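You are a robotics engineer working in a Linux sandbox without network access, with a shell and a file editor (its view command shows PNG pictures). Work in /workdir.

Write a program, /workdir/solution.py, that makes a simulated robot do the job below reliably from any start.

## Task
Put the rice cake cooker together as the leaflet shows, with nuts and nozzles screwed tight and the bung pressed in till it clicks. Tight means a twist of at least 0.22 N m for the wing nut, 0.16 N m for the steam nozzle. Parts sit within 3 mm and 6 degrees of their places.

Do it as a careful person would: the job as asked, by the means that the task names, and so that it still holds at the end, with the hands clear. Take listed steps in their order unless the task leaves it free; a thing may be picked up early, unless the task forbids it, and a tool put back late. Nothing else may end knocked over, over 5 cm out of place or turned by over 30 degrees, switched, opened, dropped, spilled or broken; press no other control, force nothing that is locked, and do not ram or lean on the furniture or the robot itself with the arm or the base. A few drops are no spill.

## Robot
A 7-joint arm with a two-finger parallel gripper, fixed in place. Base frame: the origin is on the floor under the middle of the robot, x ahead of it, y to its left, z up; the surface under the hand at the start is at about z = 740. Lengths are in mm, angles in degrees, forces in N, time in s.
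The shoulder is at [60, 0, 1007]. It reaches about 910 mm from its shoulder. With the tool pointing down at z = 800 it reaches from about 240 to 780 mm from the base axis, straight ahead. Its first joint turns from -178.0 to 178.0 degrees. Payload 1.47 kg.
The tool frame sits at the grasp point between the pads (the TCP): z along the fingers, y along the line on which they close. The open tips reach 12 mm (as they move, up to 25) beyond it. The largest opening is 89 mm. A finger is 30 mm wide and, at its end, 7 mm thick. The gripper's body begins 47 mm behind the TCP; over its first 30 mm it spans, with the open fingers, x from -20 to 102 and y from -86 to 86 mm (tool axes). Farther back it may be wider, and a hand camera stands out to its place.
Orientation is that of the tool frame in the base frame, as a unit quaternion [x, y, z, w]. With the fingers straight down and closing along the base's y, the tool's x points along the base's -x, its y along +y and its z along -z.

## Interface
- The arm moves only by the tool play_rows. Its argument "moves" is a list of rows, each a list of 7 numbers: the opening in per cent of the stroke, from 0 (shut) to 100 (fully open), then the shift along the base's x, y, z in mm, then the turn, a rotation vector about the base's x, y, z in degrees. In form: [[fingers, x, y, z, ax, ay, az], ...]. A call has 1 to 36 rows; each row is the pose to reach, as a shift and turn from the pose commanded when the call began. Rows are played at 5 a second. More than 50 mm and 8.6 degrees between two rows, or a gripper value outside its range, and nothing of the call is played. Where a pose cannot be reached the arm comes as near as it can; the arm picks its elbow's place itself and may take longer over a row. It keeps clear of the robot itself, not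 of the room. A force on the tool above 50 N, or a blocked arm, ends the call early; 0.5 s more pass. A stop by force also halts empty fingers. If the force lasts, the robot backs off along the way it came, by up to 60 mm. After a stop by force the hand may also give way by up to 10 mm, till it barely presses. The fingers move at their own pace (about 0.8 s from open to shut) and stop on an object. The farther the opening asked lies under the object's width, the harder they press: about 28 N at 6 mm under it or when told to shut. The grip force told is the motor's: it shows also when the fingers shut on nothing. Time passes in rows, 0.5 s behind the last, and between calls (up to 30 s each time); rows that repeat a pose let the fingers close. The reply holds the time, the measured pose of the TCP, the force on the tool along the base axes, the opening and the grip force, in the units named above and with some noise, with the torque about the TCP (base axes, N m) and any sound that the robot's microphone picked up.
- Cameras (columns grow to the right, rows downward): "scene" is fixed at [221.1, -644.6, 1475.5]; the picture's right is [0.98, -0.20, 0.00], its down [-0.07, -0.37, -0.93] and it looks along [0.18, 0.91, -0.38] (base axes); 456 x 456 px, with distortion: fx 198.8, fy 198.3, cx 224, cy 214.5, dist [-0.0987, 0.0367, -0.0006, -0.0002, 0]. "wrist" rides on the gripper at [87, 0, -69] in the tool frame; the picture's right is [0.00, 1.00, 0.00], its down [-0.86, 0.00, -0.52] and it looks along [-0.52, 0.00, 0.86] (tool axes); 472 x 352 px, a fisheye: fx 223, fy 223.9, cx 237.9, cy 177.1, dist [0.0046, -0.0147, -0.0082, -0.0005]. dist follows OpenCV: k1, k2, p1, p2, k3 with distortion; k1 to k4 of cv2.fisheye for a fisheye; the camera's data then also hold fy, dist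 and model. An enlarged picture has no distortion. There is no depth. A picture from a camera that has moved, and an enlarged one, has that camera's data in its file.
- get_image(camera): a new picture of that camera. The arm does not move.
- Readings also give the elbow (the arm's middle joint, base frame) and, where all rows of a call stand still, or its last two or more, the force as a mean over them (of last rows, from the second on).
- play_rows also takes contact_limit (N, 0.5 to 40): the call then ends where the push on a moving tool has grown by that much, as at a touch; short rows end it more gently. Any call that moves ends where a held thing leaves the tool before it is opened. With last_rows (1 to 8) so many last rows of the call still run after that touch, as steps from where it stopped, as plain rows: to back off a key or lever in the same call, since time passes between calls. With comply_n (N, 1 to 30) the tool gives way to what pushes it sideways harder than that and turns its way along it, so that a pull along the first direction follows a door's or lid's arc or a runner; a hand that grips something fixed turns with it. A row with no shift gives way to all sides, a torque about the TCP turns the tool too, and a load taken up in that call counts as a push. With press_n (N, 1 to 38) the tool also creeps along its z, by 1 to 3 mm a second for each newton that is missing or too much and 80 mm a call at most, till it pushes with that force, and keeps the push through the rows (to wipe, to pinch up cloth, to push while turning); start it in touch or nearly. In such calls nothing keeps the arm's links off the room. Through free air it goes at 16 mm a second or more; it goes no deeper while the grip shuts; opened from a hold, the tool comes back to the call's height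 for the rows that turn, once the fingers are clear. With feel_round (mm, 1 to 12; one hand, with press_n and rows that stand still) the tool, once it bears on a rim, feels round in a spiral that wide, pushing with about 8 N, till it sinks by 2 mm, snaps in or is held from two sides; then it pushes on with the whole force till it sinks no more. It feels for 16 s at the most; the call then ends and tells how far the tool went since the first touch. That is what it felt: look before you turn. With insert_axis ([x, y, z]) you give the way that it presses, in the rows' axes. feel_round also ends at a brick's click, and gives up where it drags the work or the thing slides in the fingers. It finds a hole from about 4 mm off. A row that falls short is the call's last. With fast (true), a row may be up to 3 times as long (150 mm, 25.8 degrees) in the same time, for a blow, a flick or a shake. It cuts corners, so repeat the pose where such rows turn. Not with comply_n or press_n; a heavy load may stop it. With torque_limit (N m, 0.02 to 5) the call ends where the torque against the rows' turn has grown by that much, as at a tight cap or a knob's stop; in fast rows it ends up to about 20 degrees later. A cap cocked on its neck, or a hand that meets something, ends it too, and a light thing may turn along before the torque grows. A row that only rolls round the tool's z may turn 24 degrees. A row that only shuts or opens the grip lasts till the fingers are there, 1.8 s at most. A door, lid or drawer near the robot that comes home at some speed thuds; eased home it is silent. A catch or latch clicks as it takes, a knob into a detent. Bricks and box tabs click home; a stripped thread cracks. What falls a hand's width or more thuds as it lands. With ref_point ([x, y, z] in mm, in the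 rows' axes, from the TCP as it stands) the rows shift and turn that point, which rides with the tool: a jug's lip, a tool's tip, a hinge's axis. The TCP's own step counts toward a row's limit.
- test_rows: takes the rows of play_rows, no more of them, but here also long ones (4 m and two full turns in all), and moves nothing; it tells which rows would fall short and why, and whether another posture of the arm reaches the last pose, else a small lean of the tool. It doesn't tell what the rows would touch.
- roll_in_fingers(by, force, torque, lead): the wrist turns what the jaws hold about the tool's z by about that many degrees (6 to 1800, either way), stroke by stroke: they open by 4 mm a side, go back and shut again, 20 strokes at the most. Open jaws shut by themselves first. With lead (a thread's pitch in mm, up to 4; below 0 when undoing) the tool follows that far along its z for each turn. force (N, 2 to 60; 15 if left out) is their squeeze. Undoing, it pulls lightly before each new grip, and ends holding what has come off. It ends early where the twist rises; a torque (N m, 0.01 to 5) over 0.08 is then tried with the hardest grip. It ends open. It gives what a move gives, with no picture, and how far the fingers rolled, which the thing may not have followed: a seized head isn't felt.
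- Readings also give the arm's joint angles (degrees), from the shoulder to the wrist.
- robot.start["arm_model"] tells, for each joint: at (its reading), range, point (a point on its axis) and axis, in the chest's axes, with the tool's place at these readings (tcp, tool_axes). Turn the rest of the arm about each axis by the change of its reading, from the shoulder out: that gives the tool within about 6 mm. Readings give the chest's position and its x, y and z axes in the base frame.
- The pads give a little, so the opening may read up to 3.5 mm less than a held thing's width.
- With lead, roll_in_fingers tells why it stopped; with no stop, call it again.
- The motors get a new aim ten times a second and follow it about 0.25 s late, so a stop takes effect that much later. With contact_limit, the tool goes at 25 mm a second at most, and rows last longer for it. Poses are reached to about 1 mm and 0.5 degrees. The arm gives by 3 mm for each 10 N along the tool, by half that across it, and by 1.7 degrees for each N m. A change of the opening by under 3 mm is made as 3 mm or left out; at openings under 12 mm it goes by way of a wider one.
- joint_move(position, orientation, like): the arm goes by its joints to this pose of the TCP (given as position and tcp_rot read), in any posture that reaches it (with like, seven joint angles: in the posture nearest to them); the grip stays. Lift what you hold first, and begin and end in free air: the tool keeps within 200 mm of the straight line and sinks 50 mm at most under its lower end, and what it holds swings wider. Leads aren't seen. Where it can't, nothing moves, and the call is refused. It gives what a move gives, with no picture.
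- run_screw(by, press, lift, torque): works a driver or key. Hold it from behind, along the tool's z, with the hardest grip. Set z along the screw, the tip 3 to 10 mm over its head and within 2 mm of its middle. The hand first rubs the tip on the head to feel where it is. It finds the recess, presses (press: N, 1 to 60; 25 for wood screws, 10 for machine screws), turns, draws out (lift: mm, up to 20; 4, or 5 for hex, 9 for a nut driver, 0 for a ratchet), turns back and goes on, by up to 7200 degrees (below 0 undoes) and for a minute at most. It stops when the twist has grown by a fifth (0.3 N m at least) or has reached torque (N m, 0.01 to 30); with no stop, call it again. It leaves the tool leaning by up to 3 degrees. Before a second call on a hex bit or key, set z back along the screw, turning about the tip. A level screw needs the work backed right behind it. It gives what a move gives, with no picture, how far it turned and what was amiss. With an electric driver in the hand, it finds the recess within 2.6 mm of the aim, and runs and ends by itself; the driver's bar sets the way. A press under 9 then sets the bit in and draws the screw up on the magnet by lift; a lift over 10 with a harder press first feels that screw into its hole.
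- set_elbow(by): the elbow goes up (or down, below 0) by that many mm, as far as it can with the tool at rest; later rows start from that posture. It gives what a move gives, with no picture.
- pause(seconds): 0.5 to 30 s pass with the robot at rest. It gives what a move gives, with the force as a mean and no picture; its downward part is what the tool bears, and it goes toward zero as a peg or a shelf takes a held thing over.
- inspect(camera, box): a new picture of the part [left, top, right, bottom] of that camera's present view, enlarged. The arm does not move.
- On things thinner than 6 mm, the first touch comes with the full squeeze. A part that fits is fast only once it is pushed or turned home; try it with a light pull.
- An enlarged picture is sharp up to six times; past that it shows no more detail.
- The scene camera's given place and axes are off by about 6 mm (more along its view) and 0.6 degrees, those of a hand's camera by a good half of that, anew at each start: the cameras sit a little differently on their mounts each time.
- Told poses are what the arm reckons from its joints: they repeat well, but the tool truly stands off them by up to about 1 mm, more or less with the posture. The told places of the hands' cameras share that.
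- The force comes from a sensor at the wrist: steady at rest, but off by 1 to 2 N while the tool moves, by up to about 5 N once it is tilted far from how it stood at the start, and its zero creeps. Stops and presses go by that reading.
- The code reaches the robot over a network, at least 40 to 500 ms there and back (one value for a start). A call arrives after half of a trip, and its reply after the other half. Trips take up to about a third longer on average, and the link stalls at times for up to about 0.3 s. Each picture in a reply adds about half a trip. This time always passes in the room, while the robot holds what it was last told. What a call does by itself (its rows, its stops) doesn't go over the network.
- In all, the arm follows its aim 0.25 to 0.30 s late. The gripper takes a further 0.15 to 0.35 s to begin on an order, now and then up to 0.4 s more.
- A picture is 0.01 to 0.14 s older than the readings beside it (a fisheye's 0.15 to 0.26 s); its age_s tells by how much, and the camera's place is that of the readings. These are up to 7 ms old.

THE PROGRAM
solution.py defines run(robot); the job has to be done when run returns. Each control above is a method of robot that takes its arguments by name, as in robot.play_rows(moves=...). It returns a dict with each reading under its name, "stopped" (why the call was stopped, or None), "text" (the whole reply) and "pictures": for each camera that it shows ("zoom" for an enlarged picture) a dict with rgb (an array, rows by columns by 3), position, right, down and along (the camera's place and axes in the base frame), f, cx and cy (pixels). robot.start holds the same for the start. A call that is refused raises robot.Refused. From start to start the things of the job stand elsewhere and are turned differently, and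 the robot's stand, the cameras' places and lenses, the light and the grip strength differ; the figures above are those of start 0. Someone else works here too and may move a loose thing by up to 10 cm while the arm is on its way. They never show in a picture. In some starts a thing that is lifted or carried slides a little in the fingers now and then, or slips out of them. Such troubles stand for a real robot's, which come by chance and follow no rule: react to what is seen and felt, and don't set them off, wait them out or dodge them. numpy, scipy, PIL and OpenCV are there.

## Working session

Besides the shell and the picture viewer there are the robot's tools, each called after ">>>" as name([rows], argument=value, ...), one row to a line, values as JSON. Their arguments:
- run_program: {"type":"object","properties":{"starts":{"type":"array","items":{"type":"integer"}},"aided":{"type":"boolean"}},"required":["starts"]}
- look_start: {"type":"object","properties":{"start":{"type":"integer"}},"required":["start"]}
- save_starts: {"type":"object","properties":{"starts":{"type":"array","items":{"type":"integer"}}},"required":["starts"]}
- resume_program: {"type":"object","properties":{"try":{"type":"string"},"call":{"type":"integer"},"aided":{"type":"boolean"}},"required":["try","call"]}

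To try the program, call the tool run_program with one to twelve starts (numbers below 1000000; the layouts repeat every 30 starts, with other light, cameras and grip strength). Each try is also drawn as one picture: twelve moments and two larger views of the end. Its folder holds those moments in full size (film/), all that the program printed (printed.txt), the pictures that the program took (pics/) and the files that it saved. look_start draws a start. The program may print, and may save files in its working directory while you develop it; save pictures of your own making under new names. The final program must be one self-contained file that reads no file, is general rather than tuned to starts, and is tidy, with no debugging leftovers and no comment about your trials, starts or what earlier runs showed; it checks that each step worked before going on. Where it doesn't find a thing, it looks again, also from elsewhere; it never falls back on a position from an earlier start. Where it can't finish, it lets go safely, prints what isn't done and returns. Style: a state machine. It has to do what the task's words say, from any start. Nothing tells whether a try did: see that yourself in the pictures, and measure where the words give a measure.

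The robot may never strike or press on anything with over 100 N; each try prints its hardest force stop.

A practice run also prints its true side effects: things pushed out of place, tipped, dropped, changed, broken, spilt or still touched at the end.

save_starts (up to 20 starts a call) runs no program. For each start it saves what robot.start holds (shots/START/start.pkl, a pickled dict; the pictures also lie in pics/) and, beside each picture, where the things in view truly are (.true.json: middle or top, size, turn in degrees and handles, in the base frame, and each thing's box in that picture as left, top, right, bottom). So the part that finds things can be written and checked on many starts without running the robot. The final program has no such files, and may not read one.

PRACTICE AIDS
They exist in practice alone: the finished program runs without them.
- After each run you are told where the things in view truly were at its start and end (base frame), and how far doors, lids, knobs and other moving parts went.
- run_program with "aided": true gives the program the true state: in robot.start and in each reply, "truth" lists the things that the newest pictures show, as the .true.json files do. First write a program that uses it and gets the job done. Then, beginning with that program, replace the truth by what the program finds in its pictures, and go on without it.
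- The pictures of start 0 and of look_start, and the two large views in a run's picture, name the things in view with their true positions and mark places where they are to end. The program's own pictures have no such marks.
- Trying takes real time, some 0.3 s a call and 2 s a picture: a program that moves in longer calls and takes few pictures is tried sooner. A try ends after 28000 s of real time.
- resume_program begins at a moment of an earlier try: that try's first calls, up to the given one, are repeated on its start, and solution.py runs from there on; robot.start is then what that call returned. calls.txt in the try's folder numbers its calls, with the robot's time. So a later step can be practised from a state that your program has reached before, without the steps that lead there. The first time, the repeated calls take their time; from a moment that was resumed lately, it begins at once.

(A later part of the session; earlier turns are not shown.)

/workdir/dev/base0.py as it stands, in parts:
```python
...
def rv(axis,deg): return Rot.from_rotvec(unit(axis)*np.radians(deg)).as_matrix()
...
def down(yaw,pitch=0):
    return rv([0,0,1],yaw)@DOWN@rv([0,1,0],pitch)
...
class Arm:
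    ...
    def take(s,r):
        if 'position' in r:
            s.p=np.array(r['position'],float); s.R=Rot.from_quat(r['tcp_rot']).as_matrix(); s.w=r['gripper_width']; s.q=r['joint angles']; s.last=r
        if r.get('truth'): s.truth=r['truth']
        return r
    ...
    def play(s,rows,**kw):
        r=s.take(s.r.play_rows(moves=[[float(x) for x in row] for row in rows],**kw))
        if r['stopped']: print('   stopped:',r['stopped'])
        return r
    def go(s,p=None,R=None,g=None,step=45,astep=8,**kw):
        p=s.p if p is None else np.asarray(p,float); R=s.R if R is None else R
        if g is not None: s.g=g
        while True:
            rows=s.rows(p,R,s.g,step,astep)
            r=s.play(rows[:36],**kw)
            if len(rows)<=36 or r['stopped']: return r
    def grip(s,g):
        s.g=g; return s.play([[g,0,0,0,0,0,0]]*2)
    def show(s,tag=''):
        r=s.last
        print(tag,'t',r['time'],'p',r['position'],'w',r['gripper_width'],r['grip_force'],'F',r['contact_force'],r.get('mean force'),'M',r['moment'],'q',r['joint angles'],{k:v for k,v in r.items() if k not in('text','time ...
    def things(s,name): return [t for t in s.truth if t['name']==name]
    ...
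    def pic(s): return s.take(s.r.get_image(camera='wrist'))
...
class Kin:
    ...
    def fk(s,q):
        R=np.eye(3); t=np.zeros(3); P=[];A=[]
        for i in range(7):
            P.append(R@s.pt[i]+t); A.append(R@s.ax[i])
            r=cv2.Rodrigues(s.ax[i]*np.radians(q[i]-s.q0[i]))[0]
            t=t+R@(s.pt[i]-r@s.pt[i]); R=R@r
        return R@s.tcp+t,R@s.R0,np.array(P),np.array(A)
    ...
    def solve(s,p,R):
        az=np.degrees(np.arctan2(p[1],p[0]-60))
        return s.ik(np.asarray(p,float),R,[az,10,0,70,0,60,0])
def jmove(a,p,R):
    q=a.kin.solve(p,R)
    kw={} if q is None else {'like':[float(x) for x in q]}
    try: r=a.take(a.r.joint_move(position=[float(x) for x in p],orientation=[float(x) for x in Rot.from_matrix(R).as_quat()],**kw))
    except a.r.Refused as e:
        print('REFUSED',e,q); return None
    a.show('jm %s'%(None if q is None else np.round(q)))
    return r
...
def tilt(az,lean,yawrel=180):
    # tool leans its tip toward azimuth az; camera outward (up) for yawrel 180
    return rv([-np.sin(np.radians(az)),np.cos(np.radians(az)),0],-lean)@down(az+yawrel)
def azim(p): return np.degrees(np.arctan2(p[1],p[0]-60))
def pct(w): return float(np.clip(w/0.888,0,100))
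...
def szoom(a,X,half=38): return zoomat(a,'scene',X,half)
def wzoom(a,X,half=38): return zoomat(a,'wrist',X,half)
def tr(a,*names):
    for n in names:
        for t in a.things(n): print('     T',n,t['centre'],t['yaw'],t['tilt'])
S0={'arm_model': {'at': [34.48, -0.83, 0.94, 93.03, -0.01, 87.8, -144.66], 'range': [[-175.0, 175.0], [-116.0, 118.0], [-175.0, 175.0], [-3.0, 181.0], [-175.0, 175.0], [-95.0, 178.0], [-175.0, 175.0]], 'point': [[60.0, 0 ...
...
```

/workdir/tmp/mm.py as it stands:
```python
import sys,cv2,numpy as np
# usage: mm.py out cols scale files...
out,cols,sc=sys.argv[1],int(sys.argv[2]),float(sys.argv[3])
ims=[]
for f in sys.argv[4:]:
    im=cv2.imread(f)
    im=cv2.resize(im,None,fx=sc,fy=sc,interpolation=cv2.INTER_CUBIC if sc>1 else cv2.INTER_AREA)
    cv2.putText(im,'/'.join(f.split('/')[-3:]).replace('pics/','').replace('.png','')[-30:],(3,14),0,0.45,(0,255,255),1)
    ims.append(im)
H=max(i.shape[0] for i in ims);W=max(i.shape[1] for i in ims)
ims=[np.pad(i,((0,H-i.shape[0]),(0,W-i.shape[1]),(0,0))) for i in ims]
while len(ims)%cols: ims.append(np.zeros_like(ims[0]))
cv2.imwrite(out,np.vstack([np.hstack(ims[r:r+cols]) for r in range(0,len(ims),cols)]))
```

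View /workdir/tmp/a.png

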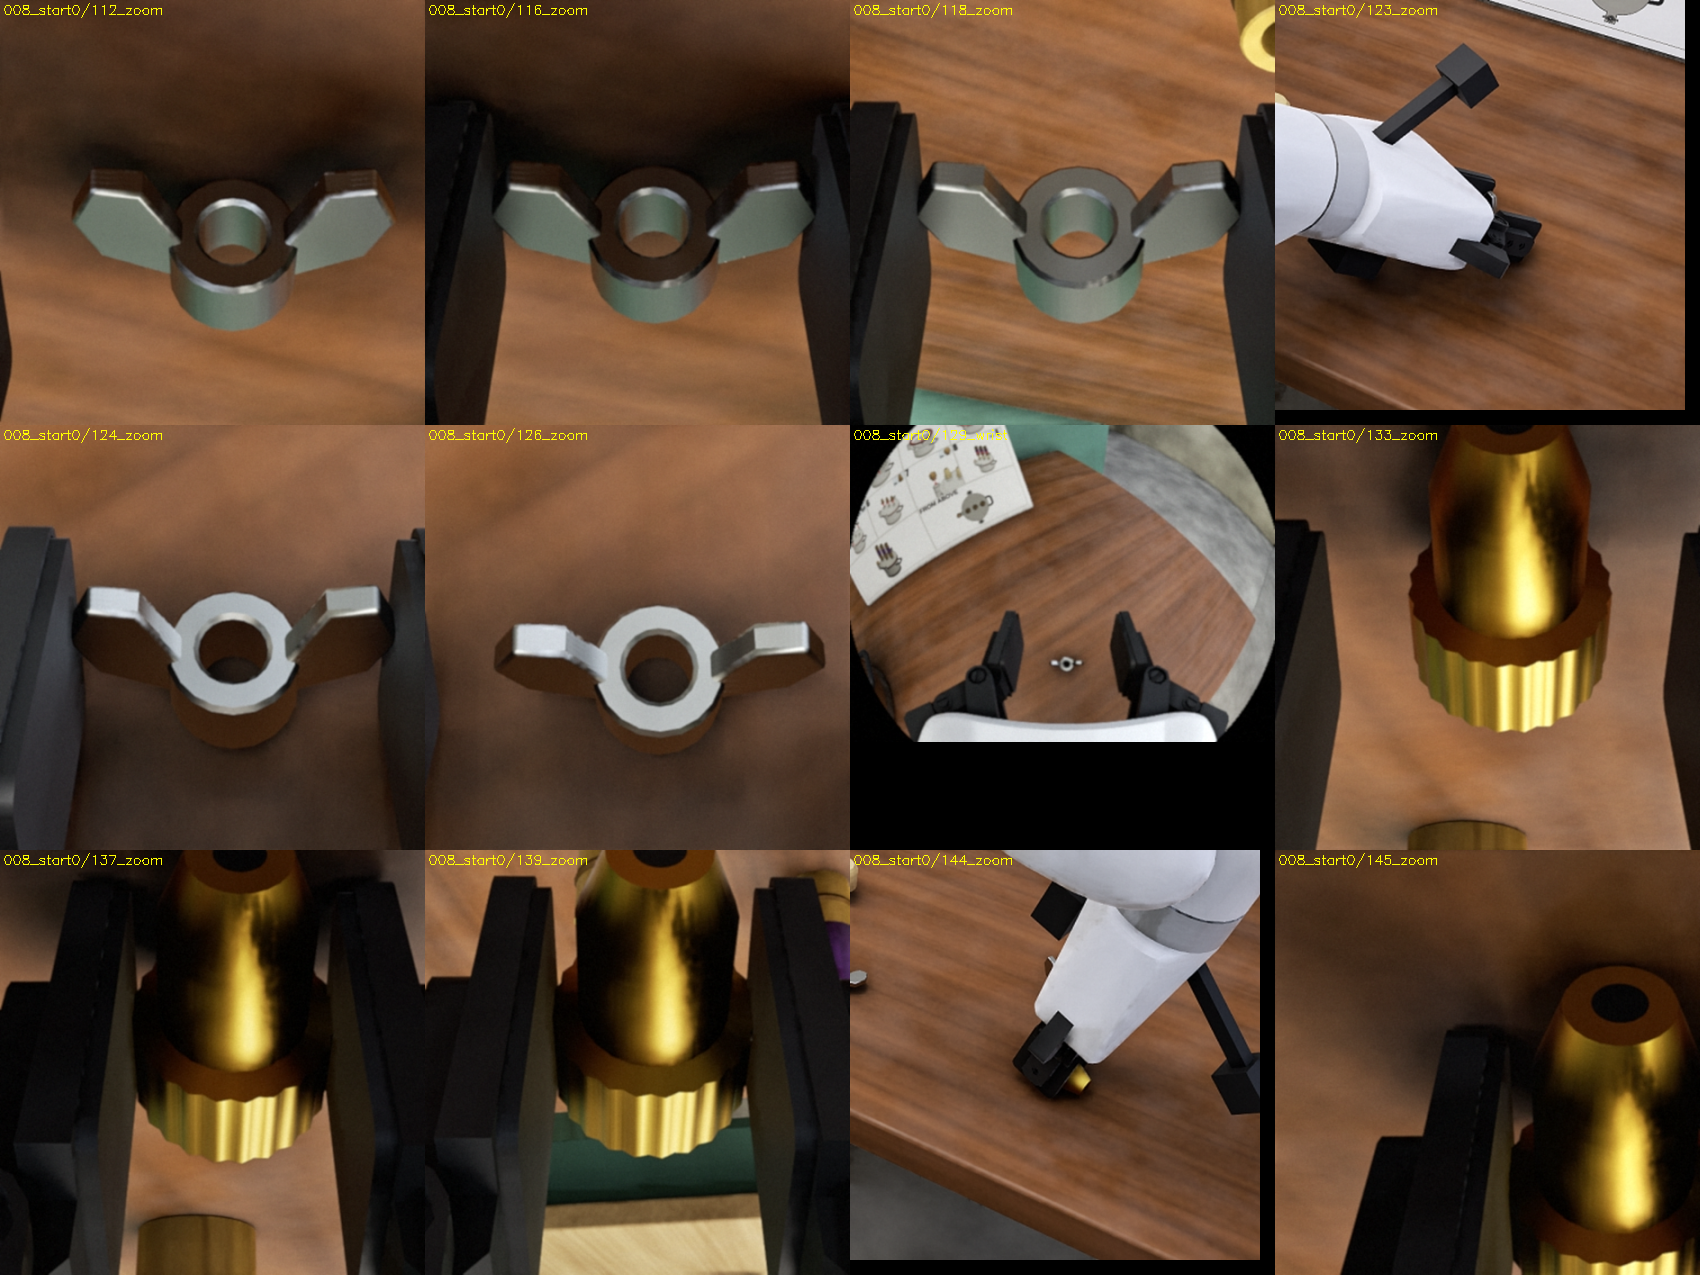

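```bash
cd /workdir; cat > dev/e6.py <<'E'
def run(robot):
    a=Arm(robot); a.kin=Kin(S0); a.g=0
    g=np.array([-13.55,0,21.93])
    S=np.array([690,60,744.6]); R2=tilt(azim(S),62); p=S-R2@g
    q1=a.kin.solve(p+[0,0,120],R2); q0=np.array(a.q)
    for t in np.linspace(0,1,6): print(np.round(a.kin.fk(q0+t*(q1-q0))[0]))
    print(robot.test_rows(moves=[[0,*map(float,p+[0,0,120]-a.p),*map(float,np.degrees(Rot.from_matrix(R2@a.R.T).as_rotvec()))]])['text'])
    if jmove(a,p+[0,0,200],R2) is None:
        jmove(a,p+[0,0,150],tilt(azim(S),20))
        if jmove(a,p+[0,0,120],R2) is None:
            a.go(p+[0,0,120],R2); a.show()
    a.go(p+[0,0,15]); a.go(p-[0,0,4],contact_limit=3); a.show('set'); print(p); szoom(a,S,25); wzoom(a,S+[0,0,15],55); tr(a,'steam nozzle')
    a.grip(pct(42)); wzoom(a,S+[0,0,15],55); a.go(p+[0,0,120]); a.pic(); tr(a,'steam nozzle')
E
cat dev/base0.py dev/e6.py > solution.py
```

```text
(no output)
```

>>> resume_program(try="008_start0", call=112, aided=true)

```text
start 0: the program ran to its end; ended at 184 s after 12 calls; force stops 0; side effects: none; picture: runs/009_start0/film.png
truly, at the start (base frame, mm): cooker drum middle [530.0, 440.0, 800.0], turned -41.0 degrees; splash plate middle [775.0, 261.0, 786.0], turned 54.0 degrees; sealing ring middle [655.0, 77.0, 744.0], turned 140.0 degrees; cooker lid middle [397.0, 722.0, 755.0], turned -58.0 degrees; bamboo tube middle [135.0, 515.0, 795.0], turned -98.0 degrees; bamboo tube middle [260.0, 526.0, 795.0], turned -170.0 degrees; bamboo tube middle [98.0, 600.0, 795.0], turned -29.0 degrees; wing nut middle [292.0, 427.0, 748.0], turned -16.0 degrees; wing nut middle [570.0, 175.0, 748.0], turned 125.0 degrees; steam nozzle middle [453.0, 283.0, 751.0], turned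 -125.0 degrees; steam nozzle middle [390.0, 335.0, 751.0], turned 158.0 degrees; steam nozzle middle [339.0, 382.0, 751.0], turned -58.0 degrees; filler bung middle [605.0, 265.0, 755.0], turned 169.0 degrees
truly, at the end (base frame, mm): cooker drum middle [530.0, 440.0, 800.0], turned -41.0 degrees; cooker lid middle [533.0, 438.0, 863.0], turned -42.0 degrees; bamboo tube middle [135.0, 515.0, 795.0], turned -98.0 degrees; bamboo tube middle [260.0, 526.0, 795.0], turned -170.0 degrees; steam nozzle middle [453.0, 283.0, 751.0], turned -125.0 degrees; steam nozzle middle [681.0, 57.0, 760.0], turned -177.0 degrees; filler bung middle [605.0, 265.0, 755.0], turned 169.0 degrees
[339. 382. 970.]
[458. 346. 931.]
[556. 285. 905.]
[626. 210. 890.]
[666. 133. 885.]
[677.  59. 887.]
every row is in reach
REFUSED it found no way there; nothing moved [ 5.45289406e+00  1.56078546e+01  1.06496324e-02  1.34772732e+02
  6.05069202e-02 -3.23764133e+01 -4.04174049e-02]
jm [  5.  19.   0. 108.  -0.  33.   0.] t 172.3 p [677.0, 58.3, 917.1] w 26.1 27.9 F [-0.3, -0.3, -0.2] None M [0.03, -0.02, 0.03] q [5.3, 18.7, 0.2, 108.3, -0.2, 33.0, 0.0] {}
jm [  5.  29.   0. 133.   0. -44.  -0.] t 174.9 p [676.7, 58.8, 886.7] w 26.1 28.4 F [-0.6, -0.3, -0.8] None M [-0.01, -0.07, 0.06] q [5.5, 28.9, -0.1, 133.3, -0.2, -44.2, -0.1] {}
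   stopped: stopped in row 1: the force on the tool changed by as much as was asked; the commanded pose now lies on the row's line, as far along as the tool got
set t 178.3 p [677.3, 59.2, 766.0] w 26.1 27.2 F [-0.6, -0.1, 0.3] None M [-0.02, -0.04, 0.03] q [5.4, 51.2, 0.0, 124.1, -0.1, -57.3, -0.1] {'stopped in row 1': "the force on the tool changed by as much as was asked; the commanded pose now lies on the row's line, as far along as the tool got"}
[677.05686548  58.76732052 766.85945126]
     T steam nozzle [453.0, 283.0, 751.0] -125.0 102
     T steam nozzle [390.0, 335.0, 751.0] 158.0 101
     T steam nozzle [695.0, 60.0, 763.0] -176.0 21
     T steam nozzle [453.0, 283.0, 751.0] -125.0 102
     T steam nozzle [681.0, 57.0, 760.0] -177.0 0
```

```bash
cd /workdir
cat > dev/e7.py <<'E'
def run(robot):
    a=Arm(robot); a.kin=Kin(S0); a.g=pct(42)
    D=np.array([532.45,438.67,0]); Da=-41.14
    N=np.array([718.2,128.3,0]); R=down(102+180)
    a.go(a.p+[0,0,60]); jmove(a,N+[0,0,920],tilt(azim(N),20)); jmove(a,N+[0,0,900],R); a.grip(pct(32)); a.go(N+[0,0,790]); a.go(N+[0,0,790]); wzoom(a,N+[0,0,750],40); a.go(N+[0,0,768]); a.grip(0); a.show('grip'); wzoom(a,N+[0,0,750],40)
    a.go(N+[0,0,960]); tr(a,'wing nut')
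    T=D+rv([0,0,1],Da)@[0,-100,0]; R=down(azim(T)+180+165)
    jmove(a,T+[0,0,960],R); a.go(T+[0,0,895]); a.go(T+[0,0,892]); a.go(T+[0,0,892]); wzoom(a,T+[0,0,862],40); tr(a,'wing nut'); szoom(a,T+[0,0,862],12)
    a.go(T+[0,0,870],contact_limit=3); a.show('touch'); wzoom(a,T+[0,0,862],40); tr(a,'wing nut'); szoom(a,T+[0,0,862],12)
    for k in range(3):
        a.play([[0,0,0,0,0,0,-10*(i+1)] for i in range(10)],press_n=5,torque_limit=.15); a.show('turn'); print(a.last['text'].split('\n')[0]); wzoom(a,T+[0,0,862],40); tr(a,'wing nut')
    szoom(a,T+[0,0,862],12)
E
cat dev/base0.py dev/e7.py > solution.py; tail -1 runs/009_start0/calls.txt
```

```text
123 183.7 s get_image
```

>>> resume_program(try="009_start0", call=124, aided=true)

```text
refused: call: 1 to 123 in that try
```

>>> resume_program(try="009_start0", call=123, aided=true)

```text
start 0: the program ran to its end; ended at 225 s after 27 calls; force stops 0; side effects: bumbong nut0 is still touched; picture: runs/010_start0/film.png
truly, at the start (base frame, mm): cooker drum middle [530.0, 440.0, 800.0], turned -41.0 degrees; splash plate middle [775.0, 261.0, 786.0], turned 54.0 degrees; sealing ring middle [655.0, 77.0, 744.0], turned 140.0 degrees; cooker lid middle [397.0, 722.0, 755.0], turned -58.0 degrees; bamboo tube middle [135.0, 515.0, 795.0], turned -98.0 degrees; bamboo tube middle [260.0, 526.0, 795.0], turned -170.0 degrees; bamboo tube middle [98.0, 600.0, 795.0], turned -29.0 degrees; wing nut middle [292.0, 427.0, 748.0], turned -16.0 degrees; wing nut middle [570.0, 175.0, 748.0], turned 125.0 degrees; steam nozzle middle [453.0, 283.0, 751.0], turned -125.0 degrees; steam nozzle middle [390.0, 335.0, 751.0], turned 158.0 degrees; steam nozzle middle [339.0, 382.0, 751.0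], turned -58.0 degrees; filler bung middle [605.0, 265.0, 755.0], turned 169.0 degrees
truly, at the end (base frame, mm): cooker drum middle [530.0, 440.0, 800.0], turned -41.0 degrees; sealing ring middle [533.0, 438.0, 844.0], turned -89.0 degrees; cooker lid middle [533.0, 438.0, 863.0], turned -42.0 degrees; bamboo tube middle [135.0, 515.0, 795.0], turned -98.0 degrees; bamboo tube middle [260.0, 526.0, 795.0], turned -170.0 degrees; bamboo tube middle [98.0, 600.0, 795.0], turned -29.0 degrees; wing nut middle [467.0, 363.0, 869.0], turned -92.0 degrees; wing nut middle [570.0, 175.0, 748.0], turned 125.0 degrees; steam nozzle middle [453.0, 283.0, 751.0], turned -125.0 degrees; steam nozzle middle [390.0, 335.0, 751.0], turned 158.0 degrees; steam nozzle middle [687.0, 59.0, 760.0], turned -176.0 degrees; filler bung middle [605.0, 265.0, 755.0], turned 169.0 degrees
jm [11. 28.  0. 94. -0. 38.  0.] t 188.3 p [718.3, 127.6, 919.6] w 42.0 0.1 F [-0.2, 0.0, -0.2] None M [-0.01, -0.04, 0.0] q [10.8, 27.8, 0.2, 94.2, -0.3, 38.0, 0.4] {}
jm [ 10.  45.   1.  63.  -1.  72. -91.] t 191.2 p [718.0, 128.3, 899.7] w 42.0 0.1 F [0.3, 0.6, 0.0] None M [-0.08, 0.05, 0.0] q [9.8, 45.1, 2.1, 62.6, -1.6, 72.3, -90.3] {}
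grip t 200.1 p [718.5, 128.1, 767.6] w 16.8 28.2 F [-0.3, 0.2, 0.1] [-0.3, 0.18, 0.1] M [-0.02, -0.05, 0.0] q [9.4, 53.5, 2.5, 70.1, -2.4, 56.5, -89.8] {}
     T wing nut [718.0, 128.0, 941.0] 102.0 1
jm [  39.   15.    3.  100.   -1.   66. -164.] t 205.8 p [465.9, 363.6, 959.0] w 17.1 27.5 F [0.0, 0.0, 0.0] None M [0.02, 0.0, 0.0] q [37.1, 14.6, 5.2, 100.0, -1.4, 65.4, -163.9] {}
     T wing nut [466.0, 363.0, 875.0] -153.0 1
   stopped: stopped in row 1: the force on the tool changed by as much as was asked; the commanded pose now lies on the row's line, as far along as the tool got
touch t 212.6 p [466.6, 363.7, 886.9] w 16.8 27.8 F [-0.2, 0.2, 0.6] None M [-0.07, -0.06, 0.01] q [36.5, 19.0, 5.9, 106.2, -2.4, 54.9, -163.3] {'stopped in row 1': "the force on the tool changed by as much as was asked; the commanded pose now lies on the row's line, as far along as the tool got"}
     T wing nut [466.0, 363.0, 870.0] -153.0 0
turn t 216.9 p [466.2, 362.4, 886.7] w 16.8 27.9 F [-3.0, -2.7, 4.4] None M [-0.05, 0.04, 0.04] q [46.2, 19.0, -4.9, 106.2, 1.9, 55.1, -66.5] {}
time: 216.9
     T wing nut [466.0, 363.0, 870.0] 107.0 0
turn t 220.4 p [465.1, 363.3, 886.2] w 16.8 27.8 F [-4.8, -2.6, 4.0] None M [-0.05, 0.06, 0.03] q [56.3, 19.8, -16.1, 105.8, 6.8, 55.8, 30.2] {}
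time: 220.4
     T wing nut [467.0, 363.0, 869.0] 7.0 0
turn t 223.9 p [466.0, 363.6, 885.7] w 16.8 27.9 F [-4.3, -2.0, 6.3] None M [-0.08, 0.03, 0.03] q [67.3, 21.3, -28.6, 106.0, 12.5, 55.6, 126.6] {}
time: 223.9
     T wing nut [467.0, 363.0, 869.0] -92.0 0
```

```bash
cd /workdir; cat > dev/e8.py <<'E'
def run(robot):
    a=Arm(robot); a.kin=Kin(S0); a.g=0
    D=np.array([532.45,438.67,0]); Da=-41.14
    T=D+rv([0,0,1],Da)@[0,-100,0]
    for k in range(4):
        r=a.take(robot.roll_in_fingers(by=720,force=30,torque=0.3,lead=1.25)); a.show('roll'); wzoom(a,T+[0,0,862],50); tr(a,'wing nut','cooker drum','cooker lid')
    szoom(a,T+[0,0,862],12)
E
cat dev/base0.py dev/e8.py > solution.py; tail -1 runs/010_start0/calls.txt
```

```text
150 224.8 s inspect
```

>>> resume_program(try="010_start0", call=150, aided=true)

```text
start 0: the program ran to its end; ended at 430 s after 9 calls; force stops 0; side effects: bumbong lid is still touched; picture: runs/011_start0/film.png
truly, at the start (base frame, mm): cooker drum middle [530.0, 440.0, 800.0], turned -41.0 degrees; splash plate middle [775.0, 261.0, 786.0], turned 54.0 degrees; sealing ring middle [655.0, 77.0, 744.0], turned 140.0 degrees; cooker lid middle [397.0, 722.0, 755.0], turned -58.0 degrees; bamboo tube middle [135.0, 515.0, 795.0], turned -98.0 degrees; bamboo tube middle [260.0, 526.0, 795.0], turned -170.0 degrees; bamboo tube middle [98.0, 600.0, 795.0], turned -29.0 degrees; wing nut middle [292.0, 427.0, 748.0], turned -16.0 degrees; wing nut middle [570.0, 175.0, 748.0], turned 125.0 degrees; steam nozzle middle [453.0, 283.0, 751.0], turned -125.0 degrees; steam nozzle middle [390.0, 335.0, 751.0], turned 158.0 degrees; steam nozzle middle [339.0, 382.0, 751.0], turned -58.0 degrees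; filler bung middle [605.0, 265.0, 755.0], turned 169.0 degrees
truly, at the end (base frame, mm): cooker drum middle [531.0, 439.0, 800.0], turned -41.0 degrees; sealing ring middle [533.0, 438.0, 844.0], turned -88.0 degrees; cooker lid middle [533.0, 438.0, 863.0], turned -41.0 degrees; bamboo tube middle [135.0, 515.0, 795.0], turned -98.0 degrees; bamboo tube middle [260.0, 526.0, 795.0], turned -170.0 degrees; bamboo tube middle [98.0, 600.0, 795.0], turned -29.0 degrees; wing nut middle [468.0, 362.0, 869.0], turned -109.0 degrees; wing nut middle [570.0, 175.0, 748.0], turned 125.0 degrees; steam nozzle middle [453.0, 283.0, 751.0], turned -125.0 degrees; steam nozzle middle [390.0, 335.0, 751.0], turned 158.0 degrees; steam nozzle middle [687.0, 59.0, 760.0], turned -176.0 degrees; filler bung middle [605.0, 265.0, 755.0], turned 169.0 degrees
roll t 276.4 p [466.5, 362.6, 882.6] w 26.1 0.1 F [0.0, -0.1, 0.0] [-0.09, -0.06, 0.06] M [0.01, 0.0, 0.0] q [49.8, 19.4, -8.9, 106.6, 3.3, 54.4, 128.2] {'fingers rolled': 720.0, 'strokes': 5}
     T wing nut [467.0, 362.0, 869.0] -110.0 0
     T cooker drum [531.0, 440.0, 800.0] -41.0 0
     T cooker lid [533.0, 438.0, 863.0] -41.0 0
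roll t 327.0 p [467.1, 362.5, 881.2] w 25.2 0.1 F [0.0, -0.1, -0.2] [0.02, -0.19, -0.04] M [0.0, 0.0, -0.01] q [44.1, 19.8, -2.7, 105.8, 1.1, 55.1, 129.4] {'fingers rolled': 720.0, 'strokes': 5}
     T wing nut [468.0, 362.0, 869.0] -109.0 0
     T cooker drum [531.0, 439.0, 800.0] -41.0 0
     T cooker lid [533.0, 438.0, 863.0] -41.0 0
roll t 378.2 p [467.3, 362.4, 879.0] w 24.9 0.0 F [0.0, -0.2, 0.6] [-0.18, -0.25, 0.51] M [0.02, 0.0, -0.01] q [42.3, 20.1, -1.0, 105.7, 1.0, 55.1, 129.7] {'fingers rolled': 720.0, 'strokes': 5}
     T wing nut [468.0, 362.0, 869.0] -110.0 0
     T cooker drum [531.0, 439.0, 800.0] -41.0 0
     T cooker lid [533.0, 438.0, 863.0] -41.0 0
roll t 428.9 p [467.3, 363.2, 877.4] w 24.9 0.1 F [-0.3, 0.0, 0.8] [-0.21, 0.0, 0.65] M [-0.01, -0.02, 0.0] q [41.6, 19.9, -0.4, 106.4, 1.9, 54.1, 128.5] {'fingers rolled': 720.0, 'strokes': 5}
     T wing nut [468.0, 362.0, 869.0] -109.0 0
     T cooker drum [531.0, 439.0, 800.0] -41.0 0
     T cooker lid [533.0, 438.0, 863.0] -41.0 0
```

```bash
cd /workdir; cat > dev/e9.py <<'E'
def run(robot):
    a=Arm(robot); a.kin=Kin(S0); a.g=0
    D=np.array([532.45,438.67,0]); Da=-41.14
    T=D+rv([0,0,1],Da)@[0,-100,0]
    for k in range(16):
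        o=pct(48)
        a.play([[o,0,0,0,0,0,0]]+[[o,0,0,0,0,0,22.5*(i+1)] for i in range(8)]+[[o,0,0,0,0,0,180]]+[[0,0,0,0,0,0,180]]); a.show('regrip')
        r=a.play([[0,0,0,0,0,0,-15*(i+1)] for i in range(12)],press_n=3,torque_limit=.1); a.show('turn'); print(a.things('wing nut')[0])
        if r['stopped']: break
    a.pic()
    for k in range(14):
        r=a.play([[0,0,0,0,0,0,-2*(i+1)] for i in range(2)]+[[0,0,0,0,0,0,-4]]*2); a.show('slow'); print(a.things('wing nut')[0]['yaw'],a.things('cooker drum')[0]['yaw'],np.degrees(np.arctan2(a.R[1,0],a.R[0,0])))
        if abs(r['moment'][2])>.5: break
    a.pic(); szoom(a,T+[0,0,862],12); tr(a,'wing nut','cooker drum','cooker lid')
E
cat dev/base0.py dev/e9.py > solution.py
```

```text
(no output)
```

>>> resume_program(try="010_start0", call=150, aided=true)

```text
start 0: the program ran to its end; ended at 294 s after 27 calls; force stops 0; side effects: bumbong lid is still touched; bumbong nut0 is still touched; picture: runs/012_start0/film.png
truly, at the start (base frame, mm): cooker drum middle [530.0, 440.0, 800.0], turned -41.0 degrees; splash plate middle [775.0, 261.0, 786.0], turned 54.0 degrees; sealing ring middle [655.0, 77.0, 744.0], turned 140.0 degrees; cooker lid middle [397.0, 722.0, 755.0], turned -58.0 degrees; bamboo tube middle [135.0, 515.0, 795.0], turned -98.0 degrees; bamboo tube middle [260.0, 526.0, 795.0], turned -170.0 degrees; bamboo tube middle [98.0, 600.0, 795.0], turned -29.0 degrees; wing nut middle [292.0, 427.0, 748.0], turned -16.0 degrees; wing nut middle [570.0, 175.0, 748.0], turned 125.0 degrees; steam nozzle middle [453.0, 283.0, 751.0], turned -125.0 degrees; steam nozzle middle [390.0, 335.0, 751.0], turned 158.0 degrees; steam nozzle middle [339.0, 382.0,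 751.0], turned -58.0 degrees; filler bung middle [605.0, 265.0, 755.0], turned 169.0 degrees
truly, at the end (base frame, mm): cooker drum middle [534.0, 447.0, 800.0], turned -38.0 degrees; sealing ring middle [536.0, 446.0, 844.0], turned -85.0 degrees; cooker lid middle [536.0, 446.0, 863.0], turned -38.0 degrees; bamboo tube middle [135.0, 515.0, 795.0], turned -98.0 degrees; bamboo tube middle [260.0, 526.0, 795.0], turned -170.0 degrees; bamboo tube middle [98.0, 600.0, 795.0], turned -29.0 degrees; wing nut middle [475.0, 366.0, 867.0], turned -19.0 degrees; wing nut middle [570.0, 175.0, 748.0], turned 125.0 degrees; steam nozzle middle [453.0, 283.0, 751.0], turned -125.0 degrees; steam nozzle middle [390.0, 335.0, 751.0], turned 158.0 degrees; steam nozzle middle [687.0, 59.0, 760.0], turned -176.0 degrees; filler bung middle [605.0, 265.0, 755.0], turned 169.0 degrees
8.3, 107.1, -3.7, 53.4, -2.7] {}
29.0 -40.0 47.54102900190031
slow t 274.0 p [463.7, 366.1, 876.8] w 15.9 27.5 F [-3.1, 0.3, 0.5] [-3.2, 0.37, 0.46] M [0.03, 0.02, 0.08] q [35.2, 19.7, 7.8, 107.0, -3.5, 53.5, 1.0] {}
25.0 -40.0 43.688000862296335
slow t 275.7 p [463.3, 366.5, 876.8] w 15.9 27.8 F [-1.8, 2.3, -0.2] [-1.8, 2.3, -0.32] M [-0.03, 0.02, 0.09] q [35.7, 19.7, 7.3, 107.0, -3.3, 53.5, 4.7] {}
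21.0 -40.0 39.770418374894604
slow t 277.4 p [463.2, 366.6, 877.0] w 15.9 28.1 F [-3.3, 1.2, 0.1] [-3.36, 1.13, 0.27] M [-0.01, -0.02, 0.1] q [36.2, 19.7, 6.8, 106.9, -3.0, 53.6, 8.8] {}
17.0 -40.0 35.528613438385534
slow t 279.2 p [463.2, 366.8, 877.0] w 15.9 27.2 F [-3.1, 1.4, 0.2] [-3.17, 1.38, 0.16] M [-0.03, 0.0, 0.1] q [36.6, 19.8, 6.3, 106.8, -2.7, 53.6, 12.3] {}
13.0 -40.0 31.796276825690462
slow t 280.9 p [463.3, 366.9, 877.0] w 15.9 27.8 F [-3.2, 1.1, 0.3] [-3.4, 1.37, 0.29] M [0.03, 0.0, 0.11] q [37.1, 19.8, 5.8, 106.8, -2.4, 53.6, 16.2] {}
9.0 -40.0 27.7668627535204
slow t 282.6 p [463.6, 366.7, 877.0] w 15.9 28.2 F [-2.1, 2.5, 0.0] [-2.13, 2.69, -0.29] M [-0.02, -0.01, 0.12] q [37.5, 19.8, 5.3, 106.8, -2.2, 53.6, 20.1] {}
5.0 -39.0 23.65343082236903
slow t 284.3 p [463.5, 367.1, 877.0] w 15.9 27.7 F [-3.2, 1.7, 0.3] [-3.2, 1.84, 0.32] M [-0.01, 0.0, 0.13] q [37.9, 19.8, 4.8, 106.7, -2.0, 53.6, 23.6] {}
1.0 -39.0 20.035888568866145
slow t 286.0 p [464.0, 366.5, 876.9] w 15.9 27.5 F [-1.7, 1.8, -0.3] [-1.84, 2.44, -0.35] M [-0.01, 0.02, 0.13] q [38.4, 19.8, 4.2, 106.8, -1.7, 53.6, 27.6] {}
-3.0 -39.0 15.741856530732676
slow t 287.7 p [464.0, 366.7, 876.9] w 15.9 27.6 F [-0.4, 4.1, -1.5] [-0.5, 4.17, -1.0] M [-0.07, 0.04, 0.15] q [38.8, 19.7, 3.7, 106.8, -1.5, 53.5, 31.4] {}
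-7.0 -39.0 11.934075246781632
slow t 289.3 p [464.1, 367.0, 876.9] w 15.9 27.8 F [-0.1, 4.1, -1.2] [-0.24, 4.04, -1.04] M [-0.05, 0.04, 0.17] q [39.3, 19.7, 3.2, 106.8, -1.3, 53.5, 35.4] {}
-11.0 -38.0 7.681486487838703
slow t 291.1 p [464.2, 367.3, 877.1] w 15.9 28.0 F [0.2, 4.2, -1.1] [0.27, 4.28, -1.09] M [-0.08, 0.07, 0.17] q [39.8, 19.7, 2.7, 106.8, -1.1, 53.4, 39.2] {}
-15.0 -38.0 3.783927052097919
slow t 292.7 p [464.5, 367.2, 877.0] w 15.9 27.7 F [-0.3, 4.0, -1.1] [-0.25, 3.88, -1.14] M [-0.03, 0.02, 0.16] q [40.3, 19.7, 2.1, 106.8, -0.8, 53.3, 43.3] {}
-19.0 -38.0 -0.4584783775651453
     T wing nut [475.0, 366.0, 867.0] -19.0 0
     T wing nut [570.0, 175.0, 748.0] 125.0 90
     T cooker drum [534.0, 447.0, 800.0] -38.0 0
     T cooker lid [536.0, 446.0, 863.0] -38.0 0
```

```bash
cd /workdir; sed -e 's/ q \[.*\] {/ {/' runs/012_start0/printed.txt | cut -c1-220 | sed -e "s/'name': 'wing nut', //; s/'size': \[40.0, 17.0, 23.0\], //"
```

```text
regrip t 230.4 p [466.6, 363.7, 882.8] w 16.8 28.3 F [-0.8, -0.4, 0.5] [-0.37, -0.09, 0.19] M [0.0, 0.03, -0.01] {}
turn t 234.5 p [466.7, 362.6, 882.0] w 16.8 27.4 F [-2.4, -2.5, 2.8] None M [-0.03, 0.0, 0.03] {}
{'centre': [467.0, 363.0, 868.0], 'yaw': 88.0, 'tilt': 0, 'foot_top_z': [857.0, 880.0]}
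regrip t 239.7 p [466.8, 363.5, 880.6] w 16.8 27.6 F [-0.7, -0.3, 0.3] [-0.28, -0.06, 0.34] M [-0.02, 0.05, 0.0] {}
turn t 244.2 p [467.0, 362.6, 880.1] w 16.8 27.2 F [-0.7, -2.6, 1.5] None M [0.04, -0.04, 0.02] {}
{'centre': [468.0, 363.0, 868.0], 'yaw': -93.0, 'tilt': 0, 'foot_top_z': [856.0, 879.0]}
regrip t 248.8 p [466.7, 363.6, 879.4] w 16.8 27.8 F [-1.0, -0.5, 0.5] [-0.45, -0.11, 0.17] M [-0.01, 0.05, -0.01] {}
turn t 252.9 p [466.5, 363.5, 879.0] w 16.8 28.0 F [-0.3, -0.3, 2.5] None M [-0.03, 0.04, 0.03] {}
{'centre': [467.0, 363.0, 867.0], 'yaw': 87.0, 'tilt': 0, 'foot_top_z': [856.0, 879.0]}
regrip t 257.6 p [466.8, 363.6, 878.0] w 16.8 28.5 F [-1.6, -0.6, 0.3] [-0.54, -0.21, 0.35] M [-0.04, 0.02, 0.01] {}
turn t 261.7 p [466.8, 365.7, 877.1] w 16.8 28.4 F [-1.7, 2.2, 2.1] None M [0.13, 0.03, 0.03] {}
{'centre': [467.0, 364.0, 866.0], 'yaw': -93.0, 'tilt': 0, 'foot_top_z': [855.0, 878.0]}
regrip t 266.9 p [469.2, 363.4, 877.3] w 15.9 28.3 F [2.6, 0.9, 2.2] [1.17, 0.17, 2.18] M [-0.01, -0.09, -0.01] {}
   stopped: stopped in row 4: the torque grew by the amount asked; the commanded pose is now the measured one
turn t 268.4 p [465.0, 364.6, 876.9] w 15.9 27.9 F [0.3, -1.2, 1.2] None M [-0.01, 0.01, -0.04] {'stopped in row 4': 'the torque grew by the amount asked; the commanded pose is now the measured one'}
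{'centre': [471.0, 372.0, 867.0], 'yaw': 36.0, 'tilt': 0, 'foot_top_z': [855.0, 878.0]}
slow t 270.7 p [464.7, 365.0, 877.0] w 15.9 27.1 F [0.5, -0.3, 0.1] [0.4, -0.65, 0.25] M [-0.01, 0.01, 0.02] {}
33.0 -40.0 51.33602792949381
slow t 272.3 p [464.3, 365.5, 876.9] w 15.9 27.3 F [-2.5, 0.2, 0.6] [-1.74, 0.02, 0.63] M [-0.03, -0.01, 0.08] {}
29.0 -40.0 47.54102900190031
slow t 274.0 p [463.7, 366.1, 876.8] w 15.9 27.5 F [-3.1, 0.3, 0.5] [-3.2, 0.37, 0.46] M [0.03, 0.02, 0.08] {}
25.0 -40.0 43.688000862296335
slow t 275.7 p [463.3, 366.5, 876.8] w 15.9 27.8 F [-1.8, 2.3, -0.2] [-1.8, 2.3, -0.32] M [-0.03, 0.02, 0.09] {}
21.0 -40.0 39.770418374894604
slow t 277.4 p [463.2, 366.6, 877.0] w 15.9 28.1 F [-3.3, 1.2, 0.1] [-3.36, 1.13, 0.27] M [-0.01, -0.02, 0.1] {}
17.0 -40.0 35.528613438385534
slow t 279.2 p [463.2, 366.8, 877.0] w 15.9 27.2 F [-3.1, 1.4, 0.2] [-3.17, 1.38, 0.16] M [-0.03, 0.0, 0.1] {}
13.0 -40.0 31.796276825690462
slow t 280.9 p [463.3, 366.9, 877.0] w 15.9 27.8 F [-3.2, 1.1, 0.3] [-3.4, 1.37, 0.29] M [0.03, 0.0, 0.11] {}
9.0 -40.0 27.7668627535204
slow t 282.6 p [463.6, 366.7, 877.0] w 15.9 28.2 F [-2.1, 2.5, 0.0] [-2.13, 2.69, -0.29] M [-0.02, -0.01, 0.12] {}
5.0 -39.0 23.65343082236903
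slow t 284.3 p [463.5, 367.1, 877.0] w 15.9 27.7 F [-3.2, 1.7, 0.3] [-3.2, 1.84, 0.32] M [-0.01, 0.0, 0.13] {}
1.0 -39.0 20.035888568866145
slow t 286.0 p [464.0, 366.5, 876.9] w 15.9 27.5 F [-1.7, 1.8, -0.3] [-1.84, 2.44, -0.35] M [-0.01, 0.02, 0.13] {}
-3.0 -39.0 15.741856530732676
slow t 287.7 p [464.0, 366.7, 876.9] w 15.9 27.6 F [-0.4, 4.1, -1.5] [-0.5, 4.17, -1.0] M [-0.07, 0.04, 0.15] {}
-7.0 -39.0 11.934075246781632
slow t 289.3 p [464.1, 367.0, 876.9] w 15.9 27.8 F [-0.1, 4.1, -1.2] [-0.24, 4.04, -1.04] M [-0.05, 0.04, 0.17] {}
-11.0 -38.0 7.681486487838703
slow t 291.1 p [464.2, 367.3, 877.1] w 15.9 28.0 F [0.2, 4.2, -1.1] [0.27, 4.28, -1.09] M [-0.08, 0.07, 0.17] {}
-15.0 -38.0 3.783927052097919
slow t 292.7 p [464.5, 367.2, 877.0] w 15.9 27.7 F [-0.3, 4.0, -1.1] [-0.25, 3.88, -1.14] M [-0.03, 0.02, 0.16] {}
-19.0 -38.0 -0.4584783775651453
     T wing nut [475.0, 366.0, 867.0] -19.0 0
     T wing nut [570.0, 175.0, 748.0] 125.0 90
     T cooker drum [534.0, 447.0, 800.0] -38.0 0
     T cooker lid [536.0, 446.0, 863.0] -38.0 0
```

```bash
cd /workdir
cat > dev/e9.py <<'E'
import time
def run(robot):
    t0=time.time()
    a=Arm(robot); a.kin=Kin(S0); a.g=0
    D=np.array([532.45,438.67,0]); Da=-41.14
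    T=D+rv([0,0,1],Da)@[0,-100,0]+[0,0,885.8]
    def sh(tag): r=a.last; t=a.things('wing nut')[0]; print(tag,r['time'],round(time.time()-t0),r['position'],r['gripper_width'],r.get('mean force') or r['contact_force'],r['moment'],round(np.degrees(np.arctan2(a.R[1,0],a.R[0,0])),1),t['centre'],t['yaw'],a.things('cooker drum')[0]['centre'],round(a.q[2]))
    o=pct(48); a.grip(o)
    for k in range(16):
        d=T-a.p if k==0 else np.zeros(3)
        a.play([[o,0,0,0,0,0,0]]+[[o,*d,0,0,22.5*(i+1)] for i in range(8)]+[[o,*d,0,0,180]]+[[0,*d,0,0,180]]); sh('regrip')
        r=a.play([[0,0,0,-.625*(i+1)/9,0,0,-20*(i+1)] for i in range(9)],torque_limit=.1); sh('turn')
        if r['stopped']: break
    a.pic()
    for k in range(14):
        r=a.play([[0,0,0,0,0,0,-2*(i+1)] for i in range(2)]+[[0,0,0,0,0,0,-4]]*2); sh('slow')
        if abs(r['moment'][2])>.45: break
    a.pic(); szoom(a,T,12); tr(a,'wing nut','cooker drum','cooker lid')
E
cat dev/base0.py dev/e9.py > solution.py
```

```text
(no output)
```

>>> resume_program(try="010_start0", call=150, aided=true)

```text
start 0: the program ran to its end; ended at 332 s after 38 calls; force stops 0; side effects: bumbong nut0 is still touched; picture: runs/013_start0/film.png
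truly, at the start (base frame, mm): cooker drum middle [530.0, 440.0, 800.0], turned -41.0 degrees; splash plate middle [775.0, 261.0, 786.0], turned 54.0 degrees; sealing ring middle [655.0, 77.0, 744.0], turned 140.0 degrees; cooker lid middle [397.0, 722.0, 755.0], turned -58.0 degrees; bamboo tube middle [135.0, 515.0, 795.0], turned -98.0 degrees; bamboo tube middle [260.0, 526.0, 795.0], turned -170.0 degrees; bamboo tube middle [98.0, 600.0, 795.0], turned -29.0 degrees; wing nut middle [292.0, 427.0, 748.0], turned -16.0 degrees; wing nut middle [570.0, 175.0, 748.0], turned 125.0 degrees; steam nozzle middle [453.0, 283.0, 751.0], turned -125.0 degrees; steam nozzle middle [390.0, 335.0, 751.0], turned 158.0 degrees; steam nozzle middle [339.0, 382.0, 751.0], turned -58.0 degrees; filler bung middle [605.0, 265.0, 755.0], turned 169.0 degrees
truly, at the end (base frame, mm): cooker drum middle [531.0, 441.0, 800.0], turned -41.0 degrees; sealing ring middle [534.0, 439.0, 844.0], turned -88.0 degrees; cooker lid middle [533.0, 439.0, 867.0], turned -41.0 degrees; bamboo tube middle [135.0, 515.0, 795.0], turned -98.0 degrees; bamboo tube middle [260.0, 526.0, 795.0], turned -170.0 degrees; bamboo tube middle [98.0, 600.0, 795.0], turned -29.0 degrees; wing nut middle [468.0, 363.0, 863.0], turned -15.0 degrees; wing nut middle [570.0, 175.0, 748.0], turned 125.0 degrees; steam nozzle middle [453.0, 283.0, 751.0], turned -125.0 degrees; steam nozzle middle [390.0, 335.0, 751.0], turned 158.0 degrees; steam nozzle middle [687.0, 59.0, 760.0], turned -176.0 degrees; filler bung middle [605.0, 265.0, 755.0], turned 169.0 degrees
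[467.2, 362.4, 878.1] 16.8 [-0.34, -0.29, 0.3] [0.0, 0.02, 0.03] 87.0 [468.0, 363.0, 863.0] 87.0 [531.0, 441.0, 800.0] 0
   stopped: stopped in row 5: the torque grew by the amount asked; the commanded pose is now the measured one
turn 306.2 86 [466.2, 362.9, 877.8] 16.8 [-1.0, -0.2, 0.2] [0.04, 0.02, -0.07] 24.2 [468.0, 363.0, 863.0] 25.0 [531.0, 441.0, 800.0] -10
slow 308.4 89 [466.2, 362.9, 877.8] 16.8 [-0.33, -0.26, 0.08] [0.05, -0.01, 0.05] 20.6 [468.0, 363.0, 863.0] 21.0 [531.0, 441.0, 800.0] -10
slow 310.1 91 [466.2, 363.0, 877.8] 16.8 [-0.04, 0.04, 0.01] [0.01, 0.01, 0.05] 16.8 [468.0, 363.0, 863.0] 17.0 [531.0, 441.0, 800.0] -10
slow 311.8 93 [466.1, 363.1, 877.8] 16.8 [0.02, 0.06, 0.02] [-0.04, -0.01, 0.04] 12.7 [468.0, 363.0, 863.0] 13.0 [531.0, 441.0, 800.0] -11
slow 313.5 95 [466.1, 363.2, 877.8] 16.8 [0.0, 0.03, 0.27] [0.0, 0.0, 0.05] 8.8 [468.0, 363.0, 863.0] 9.0 [531.0, 441.0, 800.0] -11
slow 315.2 97 [466.1, 363.4, 877.8] 16.8 [0.01, 0.01, 0.11] [0.04, 0.01, 0.05] 4.8 [468.0, 363.0, 863.0] 5.0 [531.0, 441.0, 800.0] -12
slow 316.9 100 [466.0, 363.3, 877.7] 16.8 [-0.16, 0.12, 0.35] [-0.07, 0.02, 0.05] 0.8 [468.0, 363.0, 863.0] 2.0 [531.0, 441.0, 800.0] -12
slow 318.6 102 [466.0, 363.4, 877.7] 16.8 [0.16, 0.04, 0.38] [0.0, 0.03, 0.04] -3.3 [468.0, 363.0, 863.0] -3.0 [531.0, 441.0, 800.0] -13
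slow 320.3 104 [466.0, 363.7, 877.6] 16.8 [1.26, 2.42, 0.33] [-0.08, 0.0, 0.05] -7.5 [468.0, 363.0, 863.0] -6.0 [531.0, 441.0, 800.0] -13
slow 322.0 106 [466.0, 363.8, 877.6] 16.8 [1.4, 2.28, 0.31] [0.05, -0.01, 0.06] -11.4 [468.0, 363.0, 863.0] -10.0 [531.0, 441.0, 800.0] -14
slow 323.7 109 [465.9, 363.8, 877.6] 16.8 [1.59, 2.69, 0.09] [-0.01, -0.02, 0.05] -15.3 [468.0, 363.0, 863.0] -13.0 [531.0, 441.0, 800.0] -14
slow 325.4 111 [465.7, 364.0, 877.6] 16.8 [-0.76, 2.3, 0.33] [0.16, -0.04, 0.06] -19.2 [468.0, 363.0, 863.0] -14.0 [531.0, 441.0, 800.0] -15
slow 327.0 114 [466.1, 363.8, 877.6] 16.8 [1.25, 3.12, 0.16] [0.03, 0.03, 0.05] -23.2 [468.0, 363.0, 863.0] -14.0 [531.0, 441.0, 800.0] -15
slow 328.7 116 [465.9, 364.1, 877.6] 16.5 [-0.8, 2.58, 0.29] [0.03, 0.01, 0.03] -27.4 [468.0, 363.0, 863.0] -15.0 [531.0, 441.0, 800.0] -16
slow 330.4 119 [466.3, 363.9, 877.6] 16.5 [0.85, 2.96, 0.21] [0.01, -0.02, -0.01] -31.1 [468.0, 363.0, 863.0] -15.0 [531.0, 441.0, 800.0] -16
     T wing nut [468.0, 363.0, 863.0] -15.0 0
     T wing nut [570.0, 175.0, 748.0] 125.0 90
     T cooker drum [531.0, 441.0, 800.0] -41.0 0
     T cooker lid [533.0, 439.0, 867.0] -41.0 3
```

```bash
cd /workdir; head -12 runs/013_start0/printed.txt; tail -1 runs/013_start0/calls.txt
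```

```text
regrip 231.8 4 [466.8, 362.8, 883.7] 16.8 [-0.39, -0.05, 0.1] [0.01, -0.01, 0.0] 86.9 [467.0, 362.0, 869.0] -92.0 [531.0, 440.0, 800.0] -2
turn 235.3 8 [466.9, 363.1, 882.6] 16.8 [-0.4, 0.2, 0.3] [0.01, 0.08, 0.0] -93.2 [467.0, 362.0, 868.0] 88.0 [531.0, 440.0, 800.0] -27
regrip 239.9 12 [467.0, 362.9, 882.4] 16.8 [-0.44, -0.05, 0.33] [0.0, 0.0, 0.0] 86.8 [468.0, 362.0, 868.0] 88.0 [531.0, 440.0, 800.0] -1
turn 242.7 15 [467.2, 362.5, 882.0] 16.8 [-0.1, 0.0, 0.2] [-0.02, 0.04, 0.01] -93.6 [468.0, 362.0, 868.0] -92.0 [531.0, 440.0, 800.0] -29
regrip 247.1 18 [467.1, 362.6, 882.5] 16.8 [-0.13, -0.15, 0.22] [0.01, 0.03, -0.02] 86.9 [468.0, 362.0, 868.0] -92.0 [531.0, 440.0, 800.0] -2
turn 250.5 23 [467.3, 362.5, 881.9] 16.8 [-0.1, 0.1, 0.2] [-0.02, 0.03, 0.01] -93.1 [468.0, 362.0, 867.0] 88.0 [531.0, 440.0, 800.0] -27
regrip 255.1 26 [467.2, 362.6, 881.8] 16.8 [0.09, -0.16, 0.17] [0.02, 0.06, 0.0] 86.9 [468.0, 362.0, 867.0] 88.0 [531.0, 440.0, 800.0] -1
turn 258.6 31 [467.4, 362.8, 881.0] 16.8 [-0.3, 0.2, 0.4] [-0.01, -0.01, 0.01] -93.1 [468.0, 362.0, 866.0] -92.0 [531.0, 440.0, 800.0] -28
regrip 263.4 34 [467.4, 362.6, 880.7] 16.8 [-0.12, -0.09, 0.24] [0.02, 0.0, 0.01] 86.9 [468.0, 362.0, 866.0] -92.0 [531.0, 440.0, 800.0] -3
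turn 266.9 39 [467.2, 363.1, 879.9] 16.8 [0.3, 0.0, 0.4] [0.01, 0.06, 0.04] -93.2 [468.0, 362.0, 866.0] 88.0 [531.0, 440.0, 800.0] -27
regrip 272.2 43 [466.8, 363.1, 880.4] 16.8 [0.01, -0.1, 0.31] [0.03, 0.01, -0.01] 86.8 [468.0, 363.0, 866.0] 88.0 [531.0, 440.0, 800.0] -1
turn 276.5 50 [467.0, 363.1, 879.8] 16.8 [-0.1, -0.2, 0.2] [0.04, 0.03, -0.01] -93.2 [468.0, 363.0, 865.0] -92.0 [531.0, 440.0, 800.0] -28
188 331.3 s inspect
```

```bash
cd /workdir; sed -n 13,20p runs/013_start0/printed.txt; python3 tmp/mm.py tmp/a.png 4 1 $(ls runs/013_start0/pics/*.png | tail -3) $(ls runs/010_start0/pics/*.png | tail -1); grep -n "" runs/013_start0/calls.txt | sed -n 164,172p
```

```text
regrip 281.1 54 [466.5, 363.1, 879.2] 16.8 [-0.61, 0.0, 0.11] [0.0, -0.01, 0.04] 87.0 [467.0, 363.0, 865.0] -92.0 [531.0, 440.0, 800.0] -2
turn 283.8 58 [467.5, 363.1, 878.7] 16.8 [0.6, 3.3, 0.0] [0.04, 0.01, 0.04] -93.4 [468.0, 362.0, 865.0] 88.0 [531.0, 440.0, 800.0] -27
regrip 288.6 63 [466.5, 363.1, 879.3] 16.8 [-0.05, -0.22, 0.11] [0.03, 0.03, 0.01] 86.6 [467.0, 363.0, 865.0] 87.0 [531.0, 440.0, 800.0] 0
turn 291.8 68 [467.2, 363.6, 878.6] 16.8 [0.3, 3.3, 0.1] [0.09, 0.01, 0.03] -93.4 [468.0, 363.0, 864.0] -93.0 [531.0, 440.0, 800.0] -28
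regrip 296.1 73 [466.4, 362.7, 878.6] 16.8 [-0.14, -0.18, -0.07] [0.02, 0.04, 0.02] 86.9 [467.0, 363.0, 864.0] -93.0 [531.0, 441.0, 800.0] -2
turn 299.2 78 [467.5, 363.8, 878.0] 16.8 [0.7, 3.0, 0.0] [0.05, 0.02, 0.08] -93.1 [468.0, 362.0, 863.0] 87.0 [531.0, 440.0, 800.0] -26
regrip 303.6 82 [467.2, 362.4, 878.1] 16.8 [-0.34, -0.29, 0.3] [0.0, 0.02, 0.03] 87.0 [468.0, 363.0, 863.0] 87.0 [531.0, 441.0, 800.0] 0
   stopped: stopped in row 5: the torque grew by the amount asked; the commanded pose is now the measured one
164:164 281.1 s play_rows
165:165 283.8 s play_rows
166:166 288.6 s play_rows
167:167 291.8 s play_rows
168:168 296.1 s play_rows
169:169 299.2 s play_rows
170:170 303.6 s play_rows
171:171 306.2 s play_rows
172:172 306.5 s get_image
```

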